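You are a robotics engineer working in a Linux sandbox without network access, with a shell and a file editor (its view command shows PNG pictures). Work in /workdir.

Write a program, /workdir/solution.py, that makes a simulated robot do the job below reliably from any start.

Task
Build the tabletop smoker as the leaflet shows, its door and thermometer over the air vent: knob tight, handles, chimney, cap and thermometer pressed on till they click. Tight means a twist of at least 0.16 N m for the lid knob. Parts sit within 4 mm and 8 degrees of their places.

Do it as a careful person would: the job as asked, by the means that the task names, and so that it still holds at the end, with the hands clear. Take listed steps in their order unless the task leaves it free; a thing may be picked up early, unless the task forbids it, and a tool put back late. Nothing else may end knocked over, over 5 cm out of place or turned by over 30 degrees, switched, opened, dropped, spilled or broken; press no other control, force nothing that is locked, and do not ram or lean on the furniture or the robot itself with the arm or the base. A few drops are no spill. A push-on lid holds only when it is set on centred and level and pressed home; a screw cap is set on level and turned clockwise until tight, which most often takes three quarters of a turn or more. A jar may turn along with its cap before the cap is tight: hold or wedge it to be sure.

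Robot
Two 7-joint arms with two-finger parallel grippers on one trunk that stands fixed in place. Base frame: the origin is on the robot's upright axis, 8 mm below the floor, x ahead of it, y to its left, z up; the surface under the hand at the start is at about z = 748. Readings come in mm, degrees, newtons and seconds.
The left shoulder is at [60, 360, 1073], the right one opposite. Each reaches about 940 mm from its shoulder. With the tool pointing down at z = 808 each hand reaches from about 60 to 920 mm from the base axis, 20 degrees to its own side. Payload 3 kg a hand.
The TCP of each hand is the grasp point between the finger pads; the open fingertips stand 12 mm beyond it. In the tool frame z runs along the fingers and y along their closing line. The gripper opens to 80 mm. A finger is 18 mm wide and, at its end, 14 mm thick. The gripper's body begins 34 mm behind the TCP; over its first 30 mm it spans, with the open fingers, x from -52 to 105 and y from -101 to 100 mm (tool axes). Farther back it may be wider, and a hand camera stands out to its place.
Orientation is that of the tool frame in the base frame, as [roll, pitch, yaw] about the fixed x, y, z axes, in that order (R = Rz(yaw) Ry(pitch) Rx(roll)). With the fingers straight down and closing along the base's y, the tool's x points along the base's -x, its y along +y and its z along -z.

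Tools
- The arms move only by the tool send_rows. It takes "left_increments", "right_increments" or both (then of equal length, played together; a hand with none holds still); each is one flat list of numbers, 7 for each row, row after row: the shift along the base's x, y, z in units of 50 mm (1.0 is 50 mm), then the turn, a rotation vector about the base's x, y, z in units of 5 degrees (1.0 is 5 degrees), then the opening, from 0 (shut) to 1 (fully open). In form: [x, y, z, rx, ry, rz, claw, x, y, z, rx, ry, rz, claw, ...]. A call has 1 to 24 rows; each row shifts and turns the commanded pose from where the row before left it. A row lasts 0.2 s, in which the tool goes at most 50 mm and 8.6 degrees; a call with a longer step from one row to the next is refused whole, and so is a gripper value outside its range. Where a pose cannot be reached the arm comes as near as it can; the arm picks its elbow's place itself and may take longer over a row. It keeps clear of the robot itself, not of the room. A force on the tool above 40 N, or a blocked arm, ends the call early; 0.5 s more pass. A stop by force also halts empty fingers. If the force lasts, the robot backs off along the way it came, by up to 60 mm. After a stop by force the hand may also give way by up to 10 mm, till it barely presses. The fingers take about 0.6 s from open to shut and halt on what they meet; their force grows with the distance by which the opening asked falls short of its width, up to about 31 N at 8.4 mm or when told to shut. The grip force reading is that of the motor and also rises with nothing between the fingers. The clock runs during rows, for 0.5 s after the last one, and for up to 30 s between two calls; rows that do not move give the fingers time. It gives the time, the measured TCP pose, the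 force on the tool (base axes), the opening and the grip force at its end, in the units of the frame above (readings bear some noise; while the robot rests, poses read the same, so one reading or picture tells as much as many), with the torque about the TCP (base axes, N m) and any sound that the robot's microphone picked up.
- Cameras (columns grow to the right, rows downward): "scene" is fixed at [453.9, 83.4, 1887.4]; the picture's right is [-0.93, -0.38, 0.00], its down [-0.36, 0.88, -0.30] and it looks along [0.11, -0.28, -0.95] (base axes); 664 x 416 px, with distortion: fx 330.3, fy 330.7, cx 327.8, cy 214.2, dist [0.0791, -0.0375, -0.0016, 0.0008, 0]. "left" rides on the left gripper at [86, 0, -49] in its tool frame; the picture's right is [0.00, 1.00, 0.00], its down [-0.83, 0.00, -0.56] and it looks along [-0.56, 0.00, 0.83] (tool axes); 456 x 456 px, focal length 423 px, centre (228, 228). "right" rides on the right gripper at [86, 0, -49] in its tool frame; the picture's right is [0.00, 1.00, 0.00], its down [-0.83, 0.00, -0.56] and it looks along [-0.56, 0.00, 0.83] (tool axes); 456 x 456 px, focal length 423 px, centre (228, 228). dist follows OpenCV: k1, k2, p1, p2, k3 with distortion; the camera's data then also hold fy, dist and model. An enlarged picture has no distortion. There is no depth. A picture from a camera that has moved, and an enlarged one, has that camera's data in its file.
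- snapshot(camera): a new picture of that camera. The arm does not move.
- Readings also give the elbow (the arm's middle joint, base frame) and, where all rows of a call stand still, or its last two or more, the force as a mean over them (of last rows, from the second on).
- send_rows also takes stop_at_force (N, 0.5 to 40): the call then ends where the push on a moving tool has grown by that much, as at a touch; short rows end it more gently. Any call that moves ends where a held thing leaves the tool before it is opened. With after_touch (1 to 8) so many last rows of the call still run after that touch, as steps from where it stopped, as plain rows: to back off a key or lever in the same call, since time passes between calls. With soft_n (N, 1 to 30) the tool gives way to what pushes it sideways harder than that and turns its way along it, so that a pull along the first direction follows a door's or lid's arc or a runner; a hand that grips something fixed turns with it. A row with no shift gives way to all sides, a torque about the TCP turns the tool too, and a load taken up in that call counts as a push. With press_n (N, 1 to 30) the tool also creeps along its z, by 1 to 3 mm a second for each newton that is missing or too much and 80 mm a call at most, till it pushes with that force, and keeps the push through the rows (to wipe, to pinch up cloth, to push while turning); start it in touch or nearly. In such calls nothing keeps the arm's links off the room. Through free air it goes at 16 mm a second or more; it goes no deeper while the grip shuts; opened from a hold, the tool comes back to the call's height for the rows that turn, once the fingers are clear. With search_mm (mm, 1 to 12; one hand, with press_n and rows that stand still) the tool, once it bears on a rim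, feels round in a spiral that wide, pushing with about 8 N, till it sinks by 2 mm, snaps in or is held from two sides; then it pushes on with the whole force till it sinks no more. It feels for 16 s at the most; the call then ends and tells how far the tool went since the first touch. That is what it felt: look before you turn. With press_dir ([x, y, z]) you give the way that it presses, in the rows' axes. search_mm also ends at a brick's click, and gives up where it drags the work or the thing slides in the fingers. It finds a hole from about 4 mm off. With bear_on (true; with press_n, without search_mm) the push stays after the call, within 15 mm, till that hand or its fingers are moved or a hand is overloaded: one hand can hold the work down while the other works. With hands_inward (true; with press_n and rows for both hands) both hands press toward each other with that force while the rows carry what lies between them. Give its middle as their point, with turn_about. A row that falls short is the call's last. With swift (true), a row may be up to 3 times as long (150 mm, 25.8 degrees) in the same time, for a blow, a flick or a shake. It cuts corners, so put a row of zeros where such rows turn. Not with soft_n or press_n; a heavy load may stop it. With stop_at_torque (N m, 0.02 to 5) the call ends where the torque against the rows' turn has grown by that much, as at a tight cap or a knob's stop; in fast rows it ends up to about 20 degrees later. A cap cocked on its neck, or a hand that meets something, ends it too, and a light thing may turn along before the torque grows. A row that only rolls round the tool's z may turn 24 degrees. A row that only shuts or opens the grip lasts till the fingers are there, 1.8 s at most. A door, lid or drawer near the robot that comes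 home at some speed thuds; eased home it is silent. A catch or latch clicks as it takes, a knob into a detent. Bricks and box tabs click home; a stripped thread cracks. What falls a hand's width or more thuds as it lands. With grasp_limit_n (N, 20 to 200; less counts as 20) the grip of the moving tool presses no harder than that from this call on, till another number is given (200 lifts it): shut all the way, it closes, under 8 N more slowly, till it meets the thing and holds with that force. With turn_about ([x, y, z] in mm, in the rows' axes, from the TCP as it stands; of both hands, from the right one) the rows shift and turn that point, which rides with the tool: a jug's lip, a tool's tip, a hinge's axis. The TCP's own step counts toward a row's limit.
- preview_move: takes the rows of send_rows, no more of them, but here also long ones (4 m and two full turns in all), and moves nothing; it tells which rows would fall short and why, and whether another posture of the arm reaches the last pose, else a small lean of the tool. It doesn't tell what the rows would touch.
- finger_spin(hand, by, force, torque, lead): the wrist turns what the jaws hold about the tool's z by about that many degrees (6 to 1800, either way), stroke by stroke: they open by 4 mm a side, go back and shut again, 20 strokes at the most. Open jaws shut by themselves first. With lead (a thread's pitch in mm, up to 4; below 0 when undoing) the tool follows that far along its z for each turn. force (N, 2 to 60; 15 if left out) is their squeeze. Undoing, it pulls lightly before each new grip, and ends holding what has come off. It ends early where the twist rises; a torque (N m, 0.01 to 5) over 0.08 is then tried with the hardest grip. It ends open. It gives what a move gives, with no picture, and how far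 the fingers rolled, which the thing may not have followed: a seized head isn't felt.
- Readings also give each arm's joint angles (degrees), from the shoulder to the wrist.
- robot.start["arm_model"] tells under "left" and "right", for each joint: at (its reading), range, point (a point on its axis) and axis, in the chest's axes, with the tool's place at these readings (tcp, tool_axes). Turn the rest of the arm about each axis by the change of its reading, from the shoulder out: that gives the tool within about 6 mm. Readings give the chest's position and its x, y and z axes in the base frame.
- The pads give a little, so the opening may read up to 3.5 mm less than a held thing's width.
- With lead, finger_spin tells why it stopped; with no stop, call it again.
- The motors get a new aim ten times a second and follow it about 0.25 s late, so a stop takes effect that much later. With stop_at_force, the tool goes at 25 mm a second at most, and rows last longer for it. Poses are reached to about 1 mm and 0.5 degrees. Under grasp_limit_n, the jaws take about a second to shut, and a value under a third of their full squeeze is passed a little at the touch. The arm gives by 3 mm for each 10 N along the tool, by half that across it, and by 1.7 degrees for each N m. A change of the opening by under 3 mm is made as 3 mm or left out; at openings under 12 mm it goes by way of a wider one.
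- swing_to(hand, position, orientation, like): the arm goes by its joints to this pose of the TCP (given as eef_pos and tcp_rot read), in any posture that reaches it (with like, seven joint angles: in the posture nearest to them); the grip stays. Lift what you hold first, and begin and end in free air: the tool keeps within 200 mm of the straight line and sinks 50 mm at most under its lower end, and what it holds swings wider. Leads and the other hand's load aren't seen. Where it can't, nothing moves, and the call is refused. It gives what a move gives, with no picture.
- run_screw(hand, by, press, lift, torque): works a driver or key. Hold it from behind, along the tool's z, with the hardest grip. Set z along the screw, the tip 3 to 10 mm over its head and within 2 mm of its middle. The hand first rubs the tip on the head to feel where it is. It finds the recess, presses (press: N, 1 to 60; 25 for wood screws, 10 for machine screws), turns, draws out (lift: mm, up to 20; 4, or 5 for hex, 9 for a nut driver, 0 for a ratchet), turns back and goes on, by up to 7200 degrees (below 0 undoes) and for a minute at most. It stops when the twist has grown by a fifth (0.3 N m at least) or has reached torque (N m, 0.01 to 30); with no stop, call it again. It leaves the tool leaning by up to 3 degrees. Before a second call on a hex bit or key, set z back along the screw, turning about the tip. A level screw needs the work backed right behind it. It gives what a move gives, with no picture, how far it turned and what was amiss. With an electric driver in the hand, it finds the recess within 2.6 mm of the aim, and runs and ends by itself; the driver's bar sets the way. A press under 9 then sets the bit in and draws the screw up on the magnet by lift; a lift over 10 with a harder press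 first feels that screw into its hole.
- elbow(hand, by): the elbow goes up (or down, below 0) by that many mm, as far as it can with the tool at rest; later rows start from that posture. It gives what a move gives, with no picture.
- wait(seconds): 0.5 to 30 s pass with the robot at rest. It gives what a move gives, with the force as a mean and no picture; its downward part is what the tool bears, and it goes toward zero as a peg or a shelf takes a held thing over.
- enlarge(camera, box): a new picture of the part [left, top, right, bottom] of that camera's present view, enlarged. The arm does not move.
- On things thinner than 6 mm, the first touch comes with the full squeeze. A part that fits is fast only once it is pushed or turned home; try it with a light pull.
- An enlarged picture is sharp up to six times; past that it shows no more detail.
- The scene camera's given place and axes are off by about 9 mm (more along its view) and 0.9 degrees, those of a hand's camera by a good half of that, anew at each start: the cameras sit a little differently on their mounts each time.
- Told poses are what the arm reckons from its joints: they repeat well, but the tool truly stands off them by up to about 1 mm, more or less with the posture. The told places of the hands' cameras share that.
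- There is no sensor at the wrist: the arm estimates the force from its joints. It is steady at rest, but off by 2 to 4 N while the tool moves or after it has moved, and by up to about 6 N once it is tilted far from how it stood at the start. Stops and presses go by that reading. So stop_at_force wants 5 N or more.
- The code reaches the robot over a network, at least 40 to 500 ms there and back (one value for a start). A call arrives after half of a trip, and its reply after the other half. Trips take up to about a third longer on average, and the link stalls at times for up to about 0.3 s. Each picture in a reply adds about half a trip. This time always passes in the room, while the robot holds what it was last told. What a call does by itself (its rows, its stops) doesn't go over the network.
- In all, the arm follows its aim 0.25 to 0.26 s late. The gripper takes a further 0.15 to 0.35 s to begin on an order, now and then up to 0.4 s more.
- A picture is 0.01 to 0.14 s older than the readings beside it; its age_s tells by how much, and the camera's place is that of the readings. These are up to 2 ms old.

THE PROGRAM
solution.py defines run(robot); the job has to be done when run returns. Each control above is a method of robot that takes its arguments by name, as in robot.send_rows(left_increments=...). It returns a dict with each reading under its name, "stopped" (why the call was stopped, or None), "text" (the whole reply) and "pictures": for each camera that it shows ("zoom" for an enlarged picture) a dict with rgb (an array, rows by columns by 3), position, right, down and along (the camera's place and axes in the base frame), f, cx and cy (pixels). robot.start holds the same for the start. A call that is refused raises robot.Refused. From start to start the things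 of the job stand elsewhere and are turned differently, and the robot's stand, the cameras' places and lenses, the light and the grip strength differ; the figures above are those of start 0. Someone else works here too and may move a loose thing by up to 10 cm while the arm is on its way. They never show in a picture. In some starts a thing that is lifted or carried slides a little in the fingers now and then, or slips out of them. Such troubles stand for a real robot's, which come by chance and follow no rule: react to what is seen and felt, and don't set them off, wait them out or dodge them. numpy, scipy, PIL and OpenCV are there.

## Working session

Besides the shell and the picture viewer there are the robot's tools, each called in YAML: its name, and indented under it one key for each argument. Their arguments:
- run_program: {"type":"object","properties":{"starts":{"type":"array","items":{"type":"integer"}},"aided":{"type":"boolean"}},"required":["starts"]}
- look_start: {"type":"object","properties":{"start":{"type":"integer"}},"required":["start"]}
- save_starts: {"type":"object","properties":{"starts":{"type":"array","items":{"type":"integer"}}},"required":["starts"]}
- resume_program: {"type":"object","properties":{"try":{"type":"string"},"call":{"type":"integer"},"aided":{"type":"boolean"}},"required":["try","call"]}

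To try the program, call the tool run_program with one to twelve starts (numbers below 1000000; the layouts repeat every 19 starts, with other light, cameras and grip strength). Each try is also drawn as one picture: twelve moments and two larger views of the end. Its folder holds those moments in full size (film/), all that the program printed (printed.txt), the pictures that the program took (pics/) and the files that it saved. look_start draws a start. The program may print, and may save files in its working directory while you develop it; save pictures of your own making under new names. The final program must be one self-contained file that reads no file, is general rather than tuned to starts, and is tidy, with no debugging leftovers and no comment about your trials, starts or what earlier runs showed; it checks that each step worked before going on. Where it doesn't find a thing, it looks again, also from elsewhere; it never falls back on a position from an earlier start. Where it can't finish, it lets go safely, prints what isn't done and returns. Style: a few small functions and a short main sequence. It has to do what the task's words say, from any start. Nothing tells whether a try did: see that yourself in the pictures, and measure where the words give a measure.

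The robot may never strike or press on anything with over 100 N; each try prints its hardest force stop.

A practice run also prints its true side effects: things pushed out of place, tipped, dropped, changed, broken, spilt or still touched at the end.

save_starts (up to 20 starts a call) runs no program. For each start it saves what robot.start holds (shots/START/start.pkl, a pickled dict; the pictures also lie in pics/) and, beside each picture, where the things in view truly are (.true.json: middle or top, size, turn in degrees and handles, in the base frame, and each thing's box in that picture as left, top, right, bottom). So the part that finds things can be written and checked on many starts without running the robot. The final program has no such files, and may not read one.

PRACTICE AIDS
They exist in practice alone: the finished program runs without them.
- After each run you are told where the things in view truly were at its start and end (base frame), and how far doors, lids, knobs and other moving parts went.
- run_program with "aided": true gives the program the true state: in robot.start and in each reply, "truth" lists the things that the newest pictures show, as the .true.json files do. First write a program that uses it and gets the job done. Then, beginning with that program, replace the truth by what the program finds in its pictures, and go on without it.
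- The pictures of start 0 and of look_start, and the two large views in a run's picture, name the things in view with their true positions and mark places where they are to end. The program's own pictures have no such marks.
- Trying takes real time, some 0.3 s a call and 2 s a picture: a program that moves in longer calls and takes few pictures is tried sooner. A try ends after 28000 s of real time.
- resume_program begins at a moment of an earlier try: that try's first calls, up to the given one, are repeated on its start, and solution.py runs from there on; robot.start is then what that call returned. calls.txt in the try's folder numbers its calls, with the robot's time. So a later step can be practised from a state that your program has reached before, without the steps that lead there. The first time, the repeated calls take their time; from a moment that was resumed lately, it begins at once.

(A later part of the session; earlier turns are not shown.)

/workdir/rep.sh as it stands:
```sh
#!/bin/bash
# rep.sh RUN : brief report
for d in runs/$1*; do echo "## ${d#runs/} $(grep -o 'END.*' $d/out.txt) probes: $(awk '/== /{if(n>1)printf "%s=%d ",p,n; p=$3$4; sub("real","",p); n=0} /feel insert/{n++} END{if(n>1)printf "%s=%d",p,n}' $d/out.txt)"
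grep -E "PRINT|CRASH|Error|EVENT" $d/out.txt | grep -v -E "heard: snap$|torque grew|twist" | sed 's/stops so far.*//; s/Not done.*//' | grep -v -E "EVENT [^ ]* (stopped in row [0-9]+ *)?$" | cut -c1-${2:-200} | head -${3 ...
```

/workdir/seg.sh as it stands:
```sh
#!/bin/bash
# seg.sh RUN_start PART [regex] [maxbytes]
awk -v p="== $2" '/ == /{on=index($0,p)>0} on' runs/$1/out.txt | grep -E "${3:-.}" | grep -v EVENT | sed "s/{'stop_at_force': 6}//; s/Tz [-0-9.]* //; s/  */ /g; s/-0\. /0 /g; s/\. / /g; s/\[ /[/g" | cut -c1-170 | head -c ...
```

run_program:
  starts: [21,25,26,28,31,32,37,42]
  aided: false

```text
start 21: the program ran to its end; ended at 1552 s after 825 calls; force stops 0; side effects: none; picture: runs/026_start21/film.png
truly, at the start (base frame, mm): fire bowl middle [739.0, 35.0, 798.0], turned -62.0 degrees; charcoal basket middle [519.0, 130.0, 769.0], turned -83.0 degrees; hickory chunk middle [487.0, -3.0, 766.0], turned -160.0 degrees; smoker barrel middle [679.0, 259.0, 814.0], turned -78.0 degrees; fire door middle [577.0, -250.0, 792.0], turned -78.0 degrees; water pan middle [661.0, -397.0, 780.0], turned -77.0 degrees; cooking grate middle [497.0, 354.0, 761.0], turned -68.0 degrees; smoker lid middle [792.0, -196.0, 783.0], turned -53.0 degrees; side handle middle [898.0, -354.0, 771.0], turned -106.0 degrees; side handle middle [885.0, -402.0, 771.0], turned -106.0 degrees; lid knob middle [949.0, -452.0, 765.0], turned 66.0 degrees; chimney middle [551.0, -120.0, 788.0], turned -78.0 degrees; chimney cap middle [563.0, -176.0, 772.0], turned -78.0 degrees; lid thermometer middle [539.0, -61.0, 784.0], turned -78.0 degrees; parts stand middle [560.0, -164.0, 771.0], turned -78.0 degrees; skin spout middle [580.0, 563.0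, 798.0], turned 90.0 degrees
truly, at the end (base frame, mm): fire bowl middle [739.0, 35.0, 798.0], turned -62.0 degrees; smoker barrel middle [731.0, 30.0, 902.0], turned -61.0 degrees; fire door middle [651.0, -14.0, 894.0], turned -61.0 degrees; smoker lid middle [734.0, 32.0, 995.0], turned -61.0 degrees; side handle middle [682.0, 132.0, 945.0], turned -61.0 degrees; side handle middle [790.0, -67.0, 945.0], turned -61.0 degrees; lid knob middle [734.0, 32.0, 1033.0], turned 34.0 degrees; chimney middle [773.0, 54.0, 1046.0], turned -47.0 degrees; chimney cap middle [773.0, 54.0, 1081.0], turned -15.0 degrees; lid thermometer middle [694.0, 10.0, 1014.0], turned -109.0 degrees; hopper middle [435.0, 550.0, 785.0], turned -78.0 degrees; cone screen middle [555.0, 681.0, 799.0], turned 75.0 degrees; skin spout middle [580.0, 563.0, 798.0], turned 90.0 degrees

start 25: the program ran to its end; ended at 2066 s after 914 calls; force stops 0; side effects: none; picture: runs/026_start25/film.png
truly, at the start (base frame, mm): fire bowl middle [726.0, -34.0, 780.0], turned -62.0 degrees; charcoal basket middle [578.0, 114.0, 751.0], turned -51.0 degrees; hickory chunk middle [509.0, 11.0, 748.0], turned -63.0 degrees; smoker barrel middle [823.0, 218.0, 796.0], turned -66.0 degrees; fire door middle [642.0, -291.0, 774.0], turned -66.0 degrees; water pan middle [743.0, -522.0, 762.0], turned 50.0 degrees; cooking grate middle [512.0, 315.0, 743.0], turned -68.0 degrees; smoker lid middle [798.0, -253.0, 765.0], turned -72.0 degrees; side handle middle [925.0, -408.0, 752.0], turned -91.0 degrees; side handle middle [925.0, -458.0, 752.0], turned -91.0 degrees; lid knob middle [729.0, -345.0, 747.0], turned -46.0 degrees; chimney middle [590.0, -168.0, 770.0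], turned -66.0 degrees; chimney cap middle [613.0, -221.0, 754.0], turned -66.0 degrees; lid thermometer middle [567.0, -113.0, 766.0], turned -66.0 degrees; parts stand middle [609.0, -210.0, 753.0], turned -66.0 degrees
truly, at the end (base frame, mm): fire bowl middle [727.0, -34.0, 780.0], turned -62.0 degrees; smoker barrel middle [718.0, -40.0, 884.0], turned -62.0 degrees; fire door middle [638.0, -83.0, 876.0], turned -62.0 degrees; water pan middle [724.0, -37.0, 889.0], turned 91.0 degrees; cooking grate middle [723.0, -37.0, 943.0], turned -62.0 degrees; smoker lid middle [724.0, -37.0, 977.0], turned -61.0 degrees; side handle middle [670.0, 63.0, 927.0], turned -61.0 degrees; side handle middle [777.0, -136.0, 927.0], turned -61.0 degrees; lid knob middle [724.0, -37.0, 1015.0], turned -18.0 degrees; chimney middle [763.0, -15.0, 1028.0], turned -76.0 degrees; chimney cap middle [763.0, -15.0, 1062.0], turned -77.0 degrees; lid thermometer middle [683.0, -59.0, 997.0], turned -30.0 degrees; hopper middle [448.0, 511.0, 767.0], turned -78.0 degrees

start 26: the program ran to its end; ended at 1651 s after 892 calls; force stops 0; side effects: none; picture: runs/026_start26/film.png
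truly, at the start (base frame, mm): fire bowl middle [747.0, -76.0, 782.0], turned -79.0 degrees; charcoal basket middle [551.0, 6.0, 754.0], turned -53.0 degrees; hickory chunk middle [518.0, -89.0, 751.0], turned -139.0 degrees; smoker barrel middle [847.0, 208.0, 799.0], turned -54.0 degrees; fire door middle [598.0, -331.0, 777.0], turned -79.0 degrees; water pan middle [778.0, -607.0, 765.0], turned -48.0 degrees; cooking grate middle [529.0, 274.0, 746.0], turned -69.0 degrees; smoker lid middle [812.0, -300.0, 768.0], turned -68.0 degrees; side handle middle [909.0, -409.0, 755.0], turned -69.0 degrees; side handle middle [927.0, -455.0, 755.0], turned -69.0 degrees; lid knob middle [675.0, -409.0, 750.0], turned 37.0 degrees; chimney middle [575.0, -201.0, 773.0], turned -79.0 degrees; chimney cap middle [586.0, -257.0, 757.0], turned -79.0 degrees; lid thermometer middle [564.0, -141.0, 769.0], turned -79.0 degrees; parts stand middle [583.0, -245.0, 756.0], turned -79.0 degrees; hopper middle [471.0, 472.0, 770.0], turned -79.0 degrees
truly, at the end (base frame, mm): fire bowl middle [748.0, -76.0, 782.0], turned -79.0 degrees; smoker barrel middle [739.0, -76.0, 887.0], turned -79.0 degrees; fire door middle [649.0, -93.0, 879.0], turned -79.0 degrees; water pan middle [745.0, -75.0, 892.0], turned -7.0 degrees; cooking grate middle [745.0, -74.0, 946.0], turned -79.0 degrees; smoker lid middle [745.0, -75.0, 980.0], turned -77.0 degrees; side handle middle [723.0, 36.0, 929.0], turned -79.0 degrees; side handle middle [766.0, -186.0, 929.0], turned -79.0 degrees; lid knob middle [745.0, -75.0, 1018.0], turned 67.0 degrees; chimney middle [789.0, -65.0, 1031.0], turned -92.0 degrees; chimney cap middle [789.0, -65.0, 1065.0], turned -94.0 degrees; lid thermometer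 middle [700.0, -85.0, 999.0], turned -48.0 degrees; hopper middle [471.0, 472.0, 770.0], turned -79.0 degrees

start 28: the program ran to its end; ended at 1813 s after 850 calls; force stops 0; side effects: none; picture: runs/026_start28/film.png
truly, at the start (base frame, mm): fire bowl middle [699.0, 137.0, 789.0], turned -73.0 degrees; charcoal basket middle [501.0, 248.0, 760.0], turned -79.0 degrees; hickory chunk middle [501.0, 79.0, 757.0], turned 54.0 degrees; smoker barrel middle [807.0, 378.0, 805.0], turned -69.0 degrees; fire door middle [651.0, -146.0, 783.0], turned -54.0 degrees; water pan middle [736.0, -378.0, 771.0], turned 138.0 degrees; cooking grate middle [443.0, 461.0, 752.0], turned -63.0 degrees; smoker lid middle [782.0, -73.0, 774.0], turned -73.0 degrees; side handle middle [876.0, -208.0, 762.0], turned -73.0 degrees; side handle middle [890.0, -256.0, 762.0], turned -73.0 degrees; lid knob middle [816.0, -292.0, 756.0], turned 144.0 degrees; chimney middle [575.0, -37.0, 779.0], turned -54.0 degrees; chimney cap middle [608.0, -84.0, 763.0], turned -54.0 degrees; lid thermometer middle [541.0, 12.0, 775.0], turned -54.0 degrees; parts stand middle [601.0, -74.0, 762.0], turned -54.0 degrees
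truly, at the end (base frame, mm): smoker barrel middle [691.0, 134.0, 893.0], turned -79.0 degrees; fire door middle [602.0, 117.0, 885.0], turned -79.0 degrees; smoker lid middle [696.0, 134.0, 986.0], turned -73.0 degrees; side handle middle [675.0, 246.0, 936.0], turned -79.0 degrees; side handle middle [718.0, 24.0, 936.0], turned -78.0 degrees; lid knob middle [696.0, 134.0, 1024.0], turned 162.0 degrees; chimney middle [739.0, 147.0, 1037.0], turned -42.0 degrees; chimney cap middle [739.0, 147.0, 1071.0], turned -30.0 degrees; lid thermometer middle [652.0, 121.0, 1005.0], turned -60.0 degrees

start 31: the program ran to its end; ended at 1526 s after 818 calls; force stops 0; side effects: none; picture: runs/026_start31/film.png
truly, at the start (base frame, mm): fire bowl middle [729.0, 30.0, 798.0], turned -72.0 degrees; charcoal basket middle [513.0, 140.0, 769.0], turned -72.0 degrees; hickory chunk middle [482.0, 18.0, 766.0], turned 86.0 degrees; smoker barrel middle [663.0, 277.0, 814.0], turned -72.0 degrees; fire door middle [610.0, -241.0, 792.0], turned -72.0 degrees; water pan middle [693.0, -387.0, 780.0], turned 50.0 degrees; cooking grate middle [472.0, 352.0, 761.0], turned -62.0 degrees; smoker lid middle [813.0, -179.0, 783.0], turned -72.0 degrees; side handle middle [899.0, -338.0, 770.0], turned -62.0 degrees; side handle middle [922.0, -383.0, 770.0], turned -62.0 degrees; lid knob middle [830.0, -456.0, 765.0], turned -177.0 degrees; chimney middle [572.0, -114.0, 788.0], turned -72.0 degrees; chimney cap middle [589.0, -168.0, 772.0], turned -72.0 degrees; lid thermometer middle [555.0, -56.0, 784.0], turned -72.0 degrees; parts stand middle [586.0, -157.0, 771.0], turned -72.0 degrees
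truly, at the end (base frame, mm): fire bowl middle [730.0, 30.0, 798.0], turned -73.0 degrees; smoker barrel middle [721.0, 27.0, 902.0], turned -73.0 degrees; fire door middle [635.0, 1.0, 894.0], turned -73.0 degrees; smoker lid middle [727.0, 29.0, 995.0], turned -71.0 degrees; side handle middle [694.0, 137.0, 945.0], turned -72.0 degrees; side handle middle [760.0, -79.0, 945.0], turned -72.0 degrees; lid knob middle [727.0, 29.0, 1033.0], turned -175.0 degrees; chimney middle [770.0, 44.0, 1046.0], turned -116.0 degrees; chimney cap middle [770.0, 44.0, 1080.0], turned -77.0 degrees; lid thermometer middle [684.0, 14.0, 1014.0], turned -55.0 degrees; hopper middle [391.0, 542.0, 785.0], turned -72.0 degrees; skin spout middle [534.0, 569.0, 798.0], turned 96.0 degrees; cone screen middle [498.0, 684.0, 799.0], turned 81.0 degrees

start 32: the program ran to its end; ended at 1596 s after 755 calls; force stops 0; side effects: none; picture: runs/026_start32/film.png
truly, at the start (base frame, mm): fire bowl middle [672.0, 293.0, 796.0], turned -45.0 degrees; charcoal basket middle [511.0, 385.0, 768.0], turned -36.0 degrees; hickory chunk middle [426.0, 294.0, 765.0], turned -62.0 degrees; smoker barrel middle [689.0, 535.0, 813.0], turned -56.0 degrees; fire door middle [562.0, -26.0, 791.0], turned -76.0 degrees; water pan middle [744.0, -236.0, 779.0], turned -58.0 degrees; cooking grate middle [378.0, 567.0, 760.0], turned -58.0 degrees; smoker lid middle [756.0, 61.0, 782.0], turned -68.0 degrees; side handle middle [836.0, -61.0, 769.0], turned -38.0 degrees; side handle middle [875.0, -91.0, 769.0], turned -38.0 degrees; lid knob middle [937.0, -131.0, 764.0], turned 115.0 degrees; chimney middle [532.0, 103.0, 787.0], turned -76.0 degrees; chimney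 cap middle [546.0, 47.0, 771.0], turned -76.0 degrees; lid thermometer middle [518.0, 161.0, 783.0], turned -76.0 degrees; parts stand middle [543.0, 59.0, 770.0], turned -76.0 degrees
truly, at the end (base frame, mm): fire bowl middle [672.0, 293.0, 796.0], turned -45.0 degrees; charcoal basket middle [670.0, 291.0, 808.0], turned -37.0 degrees; hickory chunk middle [670.0, 292.0, 808.0], turned -46.0 degrees; smoker barrel middle [666.0, 287.0, 901.0], turned -45.0 degrees; fire door middle [600.0, 223.0, 893.0], turned -46.0 degrees; water pan middle [744.0, -236.0, 779.0], turned -58.0 degrees; cooking grate middle [378.0, 567.0, 760.0], turned -58.0 degrees; smoker lid middle [756.0, 61.0, 782.0], turned -68.0 degrees; side handle middle [590.0, 371.0, 943.0], turned -45.0 degrees; side handle middle [749.0, 210.0, 943.0], turned -45.0 degrees; lid knob middle [937.0, -131.0, 764.0], turned 115.0 degrees; chimney middle [532.0, 103.0, 787.0], turned -76.0 degrees; chimney cap middle [545.0, 47.0, 771.0], turned -76.0 degrees; lid thermometer middle [518.0, 161.0, 783.0], turned -76.0 degrees; skin spout middle [425.0, 788.0, 797.0], turned 100.0 degrees

start 37: the program ran to its end; ended at 1572 s after 802 calls; force stops 0; side effects: none; picture: runs/026_start37/film.png
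truly, at the start (base frame, mm): fire bowl middle [741.0, 10.0, 793.0], turned -76.0 degrees; charcoal basket middle [556.0, 118.0, 764.0], turned -57.0 degrees; hickory chunk middle [538.0, 26.0, 761.0], turned -76.0 degrees; smoker barrel middle [782.0, 305.0, 809.0], turned -63.0 degrees; fire door middle [606.0, -253.0, 787.0], turned -76.0 degrees; water pan middle [706.0, -467.0, 775.0], turned 97.0 degrees; cooking grate middle [504.0, 348.0, 756.0], turned -66.0 degrees; smoker lid middle [803.0, -218.0, 778.0], turned -64.0 degrees; side handle middle [923.0, -372.0, 766.0], turned -94.0 degrees; side handle middle [920.0, -422.0, 766.0], turned -94.0 degrees; lid knob middle [859.0, -314.0, 760.0], turned -84.0 degrees; chimney middle [575.0, -124.0, 783.0], turned -76.0 degrees; chimney cap middle [589.0, -179.0, 767.0], turned -76.0 degrees; lid thermometer middle [561.0, -65.0, 779.0], turned -76.0 degrees; parts stand middle [586.0, -168.0, 766.0], turned -76.0 degrees
truly, at the end (base frame, mm): fire bowl middle [741.0, 10.0, 793.0], turned -76.0 degrees; smoker barrel middle [733.0, 8.0, 897.0], turned -75.0 degrees; fire door middle [646.0, -15.0, 889.0], turned -75.0 degrees; smoker lid middle [738.0, 10.0, 990.0], turned -77.0 degrees; side handle middle [710.0, 118.0, 940.0], turned -76.0 degrees; side handle middle [768.0, -100.0, 940.0], turned -74.0 degrees; lid knob middle [738.0, 10.0, 1028.0], turned -39.0 degrees; chimney middle [782.0, 21.0, 1041.0], turned -107.0 degrees; chimney cap middle [782.0, 21.0, 1075.0], turned -85.0 degrees; lid thermometer middle [694.0, 0.0, 1009.0], turned -61.0 degrees; hopper middle [435.0, 542.0, 780.0], turned -76.0 degrees; cone screen middle [550.0, 677.0, 794.0], turned 77.0 degrees

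start 42: the program ran to its end; ended at 1972 s after 913 calls; force stops 0; side effects: none; picture: runs/026_start42/film.png
truly, at the start (base frame, mm): fire bowl middle [753.0, 32.0, 796.0], turned -81.0 degrees; charcoal basket middle [554.0, 167.0, 768.0], turned -87.0 degrees; hickory chunk middle [517.0, 25.0, 765.0], turned 19.0 degrees; smoker barrel middle [724.0, 285.0, 813.0], turned -81.0 degrees; fire door middle [597.0, -219.0, 791.0], turned -81.0 degrees; water pan middle [764.0, -495.0, 779.0], turned 131.0 degrees; cooking grate middle [545.0, 388.0, 760.0], turned -71.0 degrees; smoker lid middle [806.0, -188.0, 782.0], turned -81.0 degrees; side handle middle [870.0, -324.0, 769.0], turned -68.0 degrees; side handle middle [888.0, -371.0, 769.0], turned -68.0 degrees; chimney middle [577.0, -88.0, 787.0], turned -81.0 degrees; chimney cap middle [586.0, -144.0, 771.0], turned -81.0 degrees; lid thermometer middle [568.0, -28.0, 783.0], turned -81.0 degrees; parts stand middle [584.0, -132.0, 770.0], turned -81.0 degrees
truly, at the end (base frame, mm): fire bowl middle [754.0, 31.0, 796.0], turned -81.0 degrees; smoker barrel middle [744.0, 30.0, 901.0], turned -81.0 degrees; fire door middle [654.0, 14.0, 893.0], turned -81.0 degrees; smoker lid middle [749.0, 29.0, 994.0], turned -81.0 degrees; side handle middle [731.0, 142.0, 943.0], turned -80.0 degrees; side handle middle [768.0, -81.0, 943.0], turned -81.0 degrees; lid knob middle [749.0, 29.0, 1032.0], turned -105.0 degrees; chimney middle [794.0, 36.0, 1045.0], turned -111.0 degrees; chimney cap middle [794.0, 36.0, 1079.0], turned -65.0 degrees; lid thermometer middle [704.0, 22.0, 1013.0], turned -67.0 degrees; hopper middle [493.0, 587.0, 784.0], turned -81.0 degrees
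```

```bash
cd /workdir && cp -r src src_026 && ./rep.sh 026 150 9 | head -c 4000; ./seg.sh 026_start32 pan "fit#|feel |HOLD|ANCHOR|choose|IN |PRINT|FOUND" 1200;  ./seg.sh 026_start28 knob "fit#|turn_knob \(|PRINT" 1800; ./seg.sh 026_start28 lid "fit#.*BARREL"
```

```text
## 026_start21 END real 2951 cpu 303 rss 409 probes: 
1545|823 PRINT The smoker is built.
## 026_start25 END real 3422 cpu 351 rss 443 probes: 
380|170 PRINT barrel: the barrel is not where it was expected
2059|912 PRINT The smoker is built.
## 026_start26 END real 2820 cpu 314 rss 499 probes: 
754|428 EVENT take/move/follow stopped in row 6 (right hand): the held thing left the tool
757|430 PRINT grate: the right hand was stopped: stopped in row 6 (right hand): the held thing left the tool; the commanded pose is now the measured o
1646|891 PRINT The smoker is built.
## 026_start28 END real 3234 cpu 306 rss 421 probes: 
1804|848 PRINT The smoker is built.
## 026_start31 END real 2750 cpu 291 rss 422 probes: 
1520|816 PRINT The smoker is built.
## 026_start32 END real 2171 cpu 399 rss 534 probes: 
682|357 PRINT pan: no hand can bring the pan to its seat
815|423 PRINT pan: no hand can bring the pan to its seat
965|488 PRINT pan: no hand can bring the pan to its seat
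1110|553 PRINT pan: no hand can bring the pan to its seat
1261|620 PRINT pan: no hand can bring the pan to its seat
1405|685 PRINT pan: no hand can bring the pan to its seat
1558|752 PRINT pan: no hand can bring the pan to its seat
1558|752 PRINT Stopped: the pan could not be fitted. 
## 026_start37 END real 2832 cpu 297 rss 412 probes: 
1565|800 PRINT The smoker is built.
## 026_start42 END real 3360 cpu 337 rss 486 probes: 
1965|911 PRINT The smoker is built.
682|357 PRINT pan: no hand can bring the pan to its seat
815|423 review FOUND pan [743.6 -235.2 778.2] tilt 0
815|423 PRINT pan: no hand can bring the pan to its seat
965|488 review FOUND pan [743.5 -235.5 778.7] tilt 0
965|488 PRINT pan: no hand can bring the pan to its seat
1110|553 review FOUND pan [743.6 -235.2 778.2] tilt 0
1110|553 PRINT pan: no hand can bring the pan to its seat
1261|620 review FOUND pan [743.6 -235.4 778.5] tilt 0
1261|620 PRINT pan: no hand can bring the pan to its seat
1405|685 review FOUND pan [743.6 -235.2 778.2] tilt 0
1405|685 PRINT pan: no hand can bring the pan to its seat
1558|752 review FOUND pan [743.5 -235.4 778.5] tilt 0
1558|752 PRINT pan: no hand can bring the pan to its seat
1558|752 PRINT Stopped: the pan could not be fitted Not done: pan, grate, lid, knob, chimney, cap, thermometer.
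1074|512 fit#66 locate LID [84] by [0 0.2 0.1 0 -0.1 0 ] at [697.9 136.9 951.4 19.1] score [0.4]
1081|515 fit#67 locate KNOB [85] by [-0.1 0 0 0 0 0 ] at [815.7 -291.5 739.4 0 ] score [0.44]
1095|522 fit#68 locate KNOB [85, 86] by [0.3 0 -0.2 -0.1 -0.5 -0.6] at [816 -291.5 739.3 -0.6] score [0.43, 0.42]
1130|543 fit#69 host LID [84, 87, 89] by [-0.8 -0.5 0 -0.1 0.1 0 ] at [697.1 136.5 951.4 19.1] score [0.38, 0.36, 0.36]
1130|543 fit#70 held KNOB [87, 88] by [-0.3 -0.7 0.3 0.7 0 0 ] at [697.2 135.8 1032.8 19.2] score [0.27, 0.37]
1155|558 fit#71 locate LID [90] by [-0.4 -0.2 1.1 0 0.1 0.1] at [696.7 136.3 952.5 19.2] score [0.4]
1213|579 turn_knob (281, False)
1237|591 turn_knob (10, True)
1266|604 turn_knob (154, True)
1309|619 turn_knob (280, False)
1356|635 turn_knob (280, False)
1404|649 turn_knob (280, False)
1448|664 turn_knob (227, True)
1473|676 turn_knob (24, True)
1491|687 turn_knob (3, True)
1504|692 fit#72 locate LID [91] by [-1.8 -0.8 0.6 -0.1 0.1 -14 ] at [694.9 135.5 953.1 5.1] score [0.33]
1504|692 fit#73 locate LID [91] by [-0.2 0 0.3 0 0.1 0.3] at [694.7 135.5 953.3 -14.5] score [0.39]
1528|704 fit#74 locate LID [92] by [0.1 -0.4 0.1 0 0 -0.4] at [694.8 135.1 953.4 16.9] score [0.41]
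1528|704 fit#75 locate LID [92] by [0 0 0 0 0 -0.] at [694.8 135.1 953.4 16.9] score [0.41]
993|465 fit#58 locate BARREL [76] by [-0.7 0.8 0.1 0 0 0.2] at [696.5 137.3 827.2 16.6] score [0.35]
1040|493 fit#61 host BARREL [76, 79, 81] by [0 -0.1 -0.1 0 0 0 ] at [696.4 137.2 827.1 16.6] score [0.34, 0.0, 0.3]
1067|509 fit#64 locate BARREL [83] by [0.8 0.1 -0.1 0 -0.1 -0.2] at [697.2 137.3 827 16.4] score [0.38]
```

```bash
cd /workdir && f(){ awk -F'|' -v a=$2 -v b=$3 '$1>=a && $1<=b' runs/$1/out.txt | grep -E "  \. " | sed "s/{'stop_at_torque.*True}/T/; s/{'press_n': 20.*True}/P/; s/  */ /g; s/stopped in//; s/(left hand).*//; s/ \. [a-z_/]* / /" | cut -c1-100; echo; }; f 026_start28 1415 1492
```

```text
1420|657 l {} [ 696.4 136.4 1036.2] F [-1.4 1.8 -0.1] Tz -0.11 w 28.6
1422|658 l P [ 696.4 136.4 1036. ] F [-6.5 3.9 19.7] Tz -0.08 w 28.8
1428|659 l T [ 697.4 136. 1033. ] F [-3.9 2.7 19.3] Tz -0.18 w 29.0
1436|660 l T [ 696.9 135. 1032.7] F [-4.3 1. 20.3] Tz -0.01 w 28.8
1442|661 l T [ 697.4 135.2 1032.5] F [-3.5 2.1 19.4] Tz 0.27 w 29.0
1445|662 l T [ 696.6 134.8 1032.5] F [-2.2 2. 0.6] Tz -0.01 w 29.0  row 9 
1446|663 l {'press_n': 2} [ 696.9 134.5 1032.5] F [-2.9 -0.6 1.6] Tz 0.03 w 29.0
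1448|664 l {} [ 697.1 135.1 1031.4] F [-2.1 1.6 -0.8] Tz -0.03 w 36.9
1451|666 l {} [ 697.2 136.3 1042.3] F [-1.5 2. -1.4] Tz -0.27 w 49.9
1464|672 l {} [ 696.5 136.1 1036. ] F [-3.9 1.9 -0.2] Tz -0.05 w 28.8
1465|673 l P [ 696.5 136.1 1035.5] F [-7.9 3.5 19. ] Tz -0.01 w 28.8
1470|674 l T [ 696.4 133.8 1032.4] F [-2.6 0.8 1. ] Tz -0.14 w 28.8  row 10 
1471|675 l {'press_n': 2} [ 696.4 133.8 1032.4] F [-2.2 1.2 2.2] Tz -0.15 w 28.8
1473|676 l {} [ 696.4 133.8 1031.6] F [-2. 2.3 0.3] Tz -0.07 w 36.7
1476|678 l {} [ 697.4 135.9 1042.4] F [-1.8 1.3 -0.2] Tz -0.06 w 49.9
1484|683 l {} [ 696.6 136.1 1036.1] F [-2.7 1.6 0.5] Tz -0.32 w 28.8
1485|684 l P [ 696.9 136.1 1032.7] F [-7.9 3.3 18.8] Tz -0.2 w 28.8
1487|685 l T [ 697.3 135.9 1032.6] F [-2.2 0.7 0.2] Tz -0.31 w 28.8  row 3 
1488|686 l {'press_n': 2} [ 697.3 135.9 1032.7] F [-1.7 1.2 2.5] Tz -0.32 w 28.8
1491|687 l {} [ 697.4 135.9 1029.6] F [-1.6 0.4 0.2] Tz -0.2 w 36.7
```

save_starts:
  starts: [1000,1001,1002,1003,1004,1005,1006,1007,1008,1009,1010,1011,1012,1013,1014,1015,1016,1017,1018,32]

```text
shots/1000: start.pkl, pics/000_scene.true.json, pics/000_right.true.json, pics/000_left.true.json
shots/1001: start.pkl, pics/000_scene.true.json, pics/000_right.true.json, pics/000_left.true.json
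shots/1002: start.pkl, pics/000_scene.true.json, pics/000_right.true.json, pics/000_left.true.json
shots/1003: start.pkl, pics/000_scene.true.json, pics/000_right.true.json, pics/000_left.true.json
shots/1004: start.pkl, pics/000_scene.true.json, pics/000_right.true.json, pics/000_left.true.json
shots/1005: start.pkl, pics/000_scene.true.json, pics/000_right.true.json, pics/000_left.true.json
shots/1006: start.pkl, pics/000_scene.true.json, pics/000_right.true.json, pics/000_left.true.json
shots/1007: start.pkl, pics/000_scene.true.json, pics/000_right.true.json, pics/000_left.true.json
shots/1008: start.pkl, pics/000_scene.true.json, pics/000_right.true.json, pics/000_left.true.json
shots/1009: start.pkl, pics/000_scene.true.json, pics/000_right.true.json, pics/000_left.true.json
shots/1010: start.pkl, pics/000_scene.true.json, pics/000_right.true.json, pics/000_left.true.json
shots/1011: start.pkl, pics/000_scene.true.json, pics/000_right.true.json, pics/000_left.true.json
shots/1012: start.pkl, pics/000_scene.true.json, pics/000_right.true.json, pics/000_left.true.json
shots/1013: start.pkl, pics/000_scene.true.json, pics/000_right.true.json, pics/000_left.true.json
shots/1014: start.pkl, pics/000_scene.true.json, pics/000_right.true.json, pics/000_left.true.json
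shots/1015: start.pkl, pics/000_scene.true.json, pics/000_right.true.json, pics/000_left.true.json
shots/1016: start.pkl, pics/000_scene.true.json, pics/000_right.true.json, pics/000_left.true.json
shots/1017: start.pkl, pics/000_scene.true.json, pics/000_right.true.json, pics/000_left.true.json
shots/1018: start.pkl, pics/000_scene.true.json, pics/000_right.true.json, pics/000_left.true.json
shots/32: start.pkl, pics/000_scene.true.json, pics/000_right.true.json, pics/000_left.true.json
```

```bash
cd /workdir && ls && wc -l src/*.py
```

```text
ba.py
br.py
cal.pkl
cal0.pkl
dd.py
dev.py
devpatch.py
drops.pkl
e1.py
ed.py
ff.py
fk.py
hl.py
lay.py
lu.py
lu2.py
m0.pkl
m1.py
mk.py
mkinj.py
mont.py
mv.py
pd.py
pics
pl.py
ref.pkl
rep.sh
runs
rv.py
seg.sh
sf.py
sh.py
shots
solution.py
src
src_020
src_022
src_024
src_025
src_026
st.py
start0
sv.py
t1.py
t10.py
t2.py
t3.py
t4.py
t5.py
t6.py
t7.py
t8.py
t9.py
tk.py
tri.py
tune.py
vt.py
w0.pkl
x_drop.py
x_inj.py
x_skip.py
  215 src/a_geometry.py
   76 src/b_shapes.py
  327 src/c_vision.py
  172 src/d_arm.py
   86 src/e_parts.py
  294 src/f_bench.py
  309 src/g_steps.py
 1479 total
```

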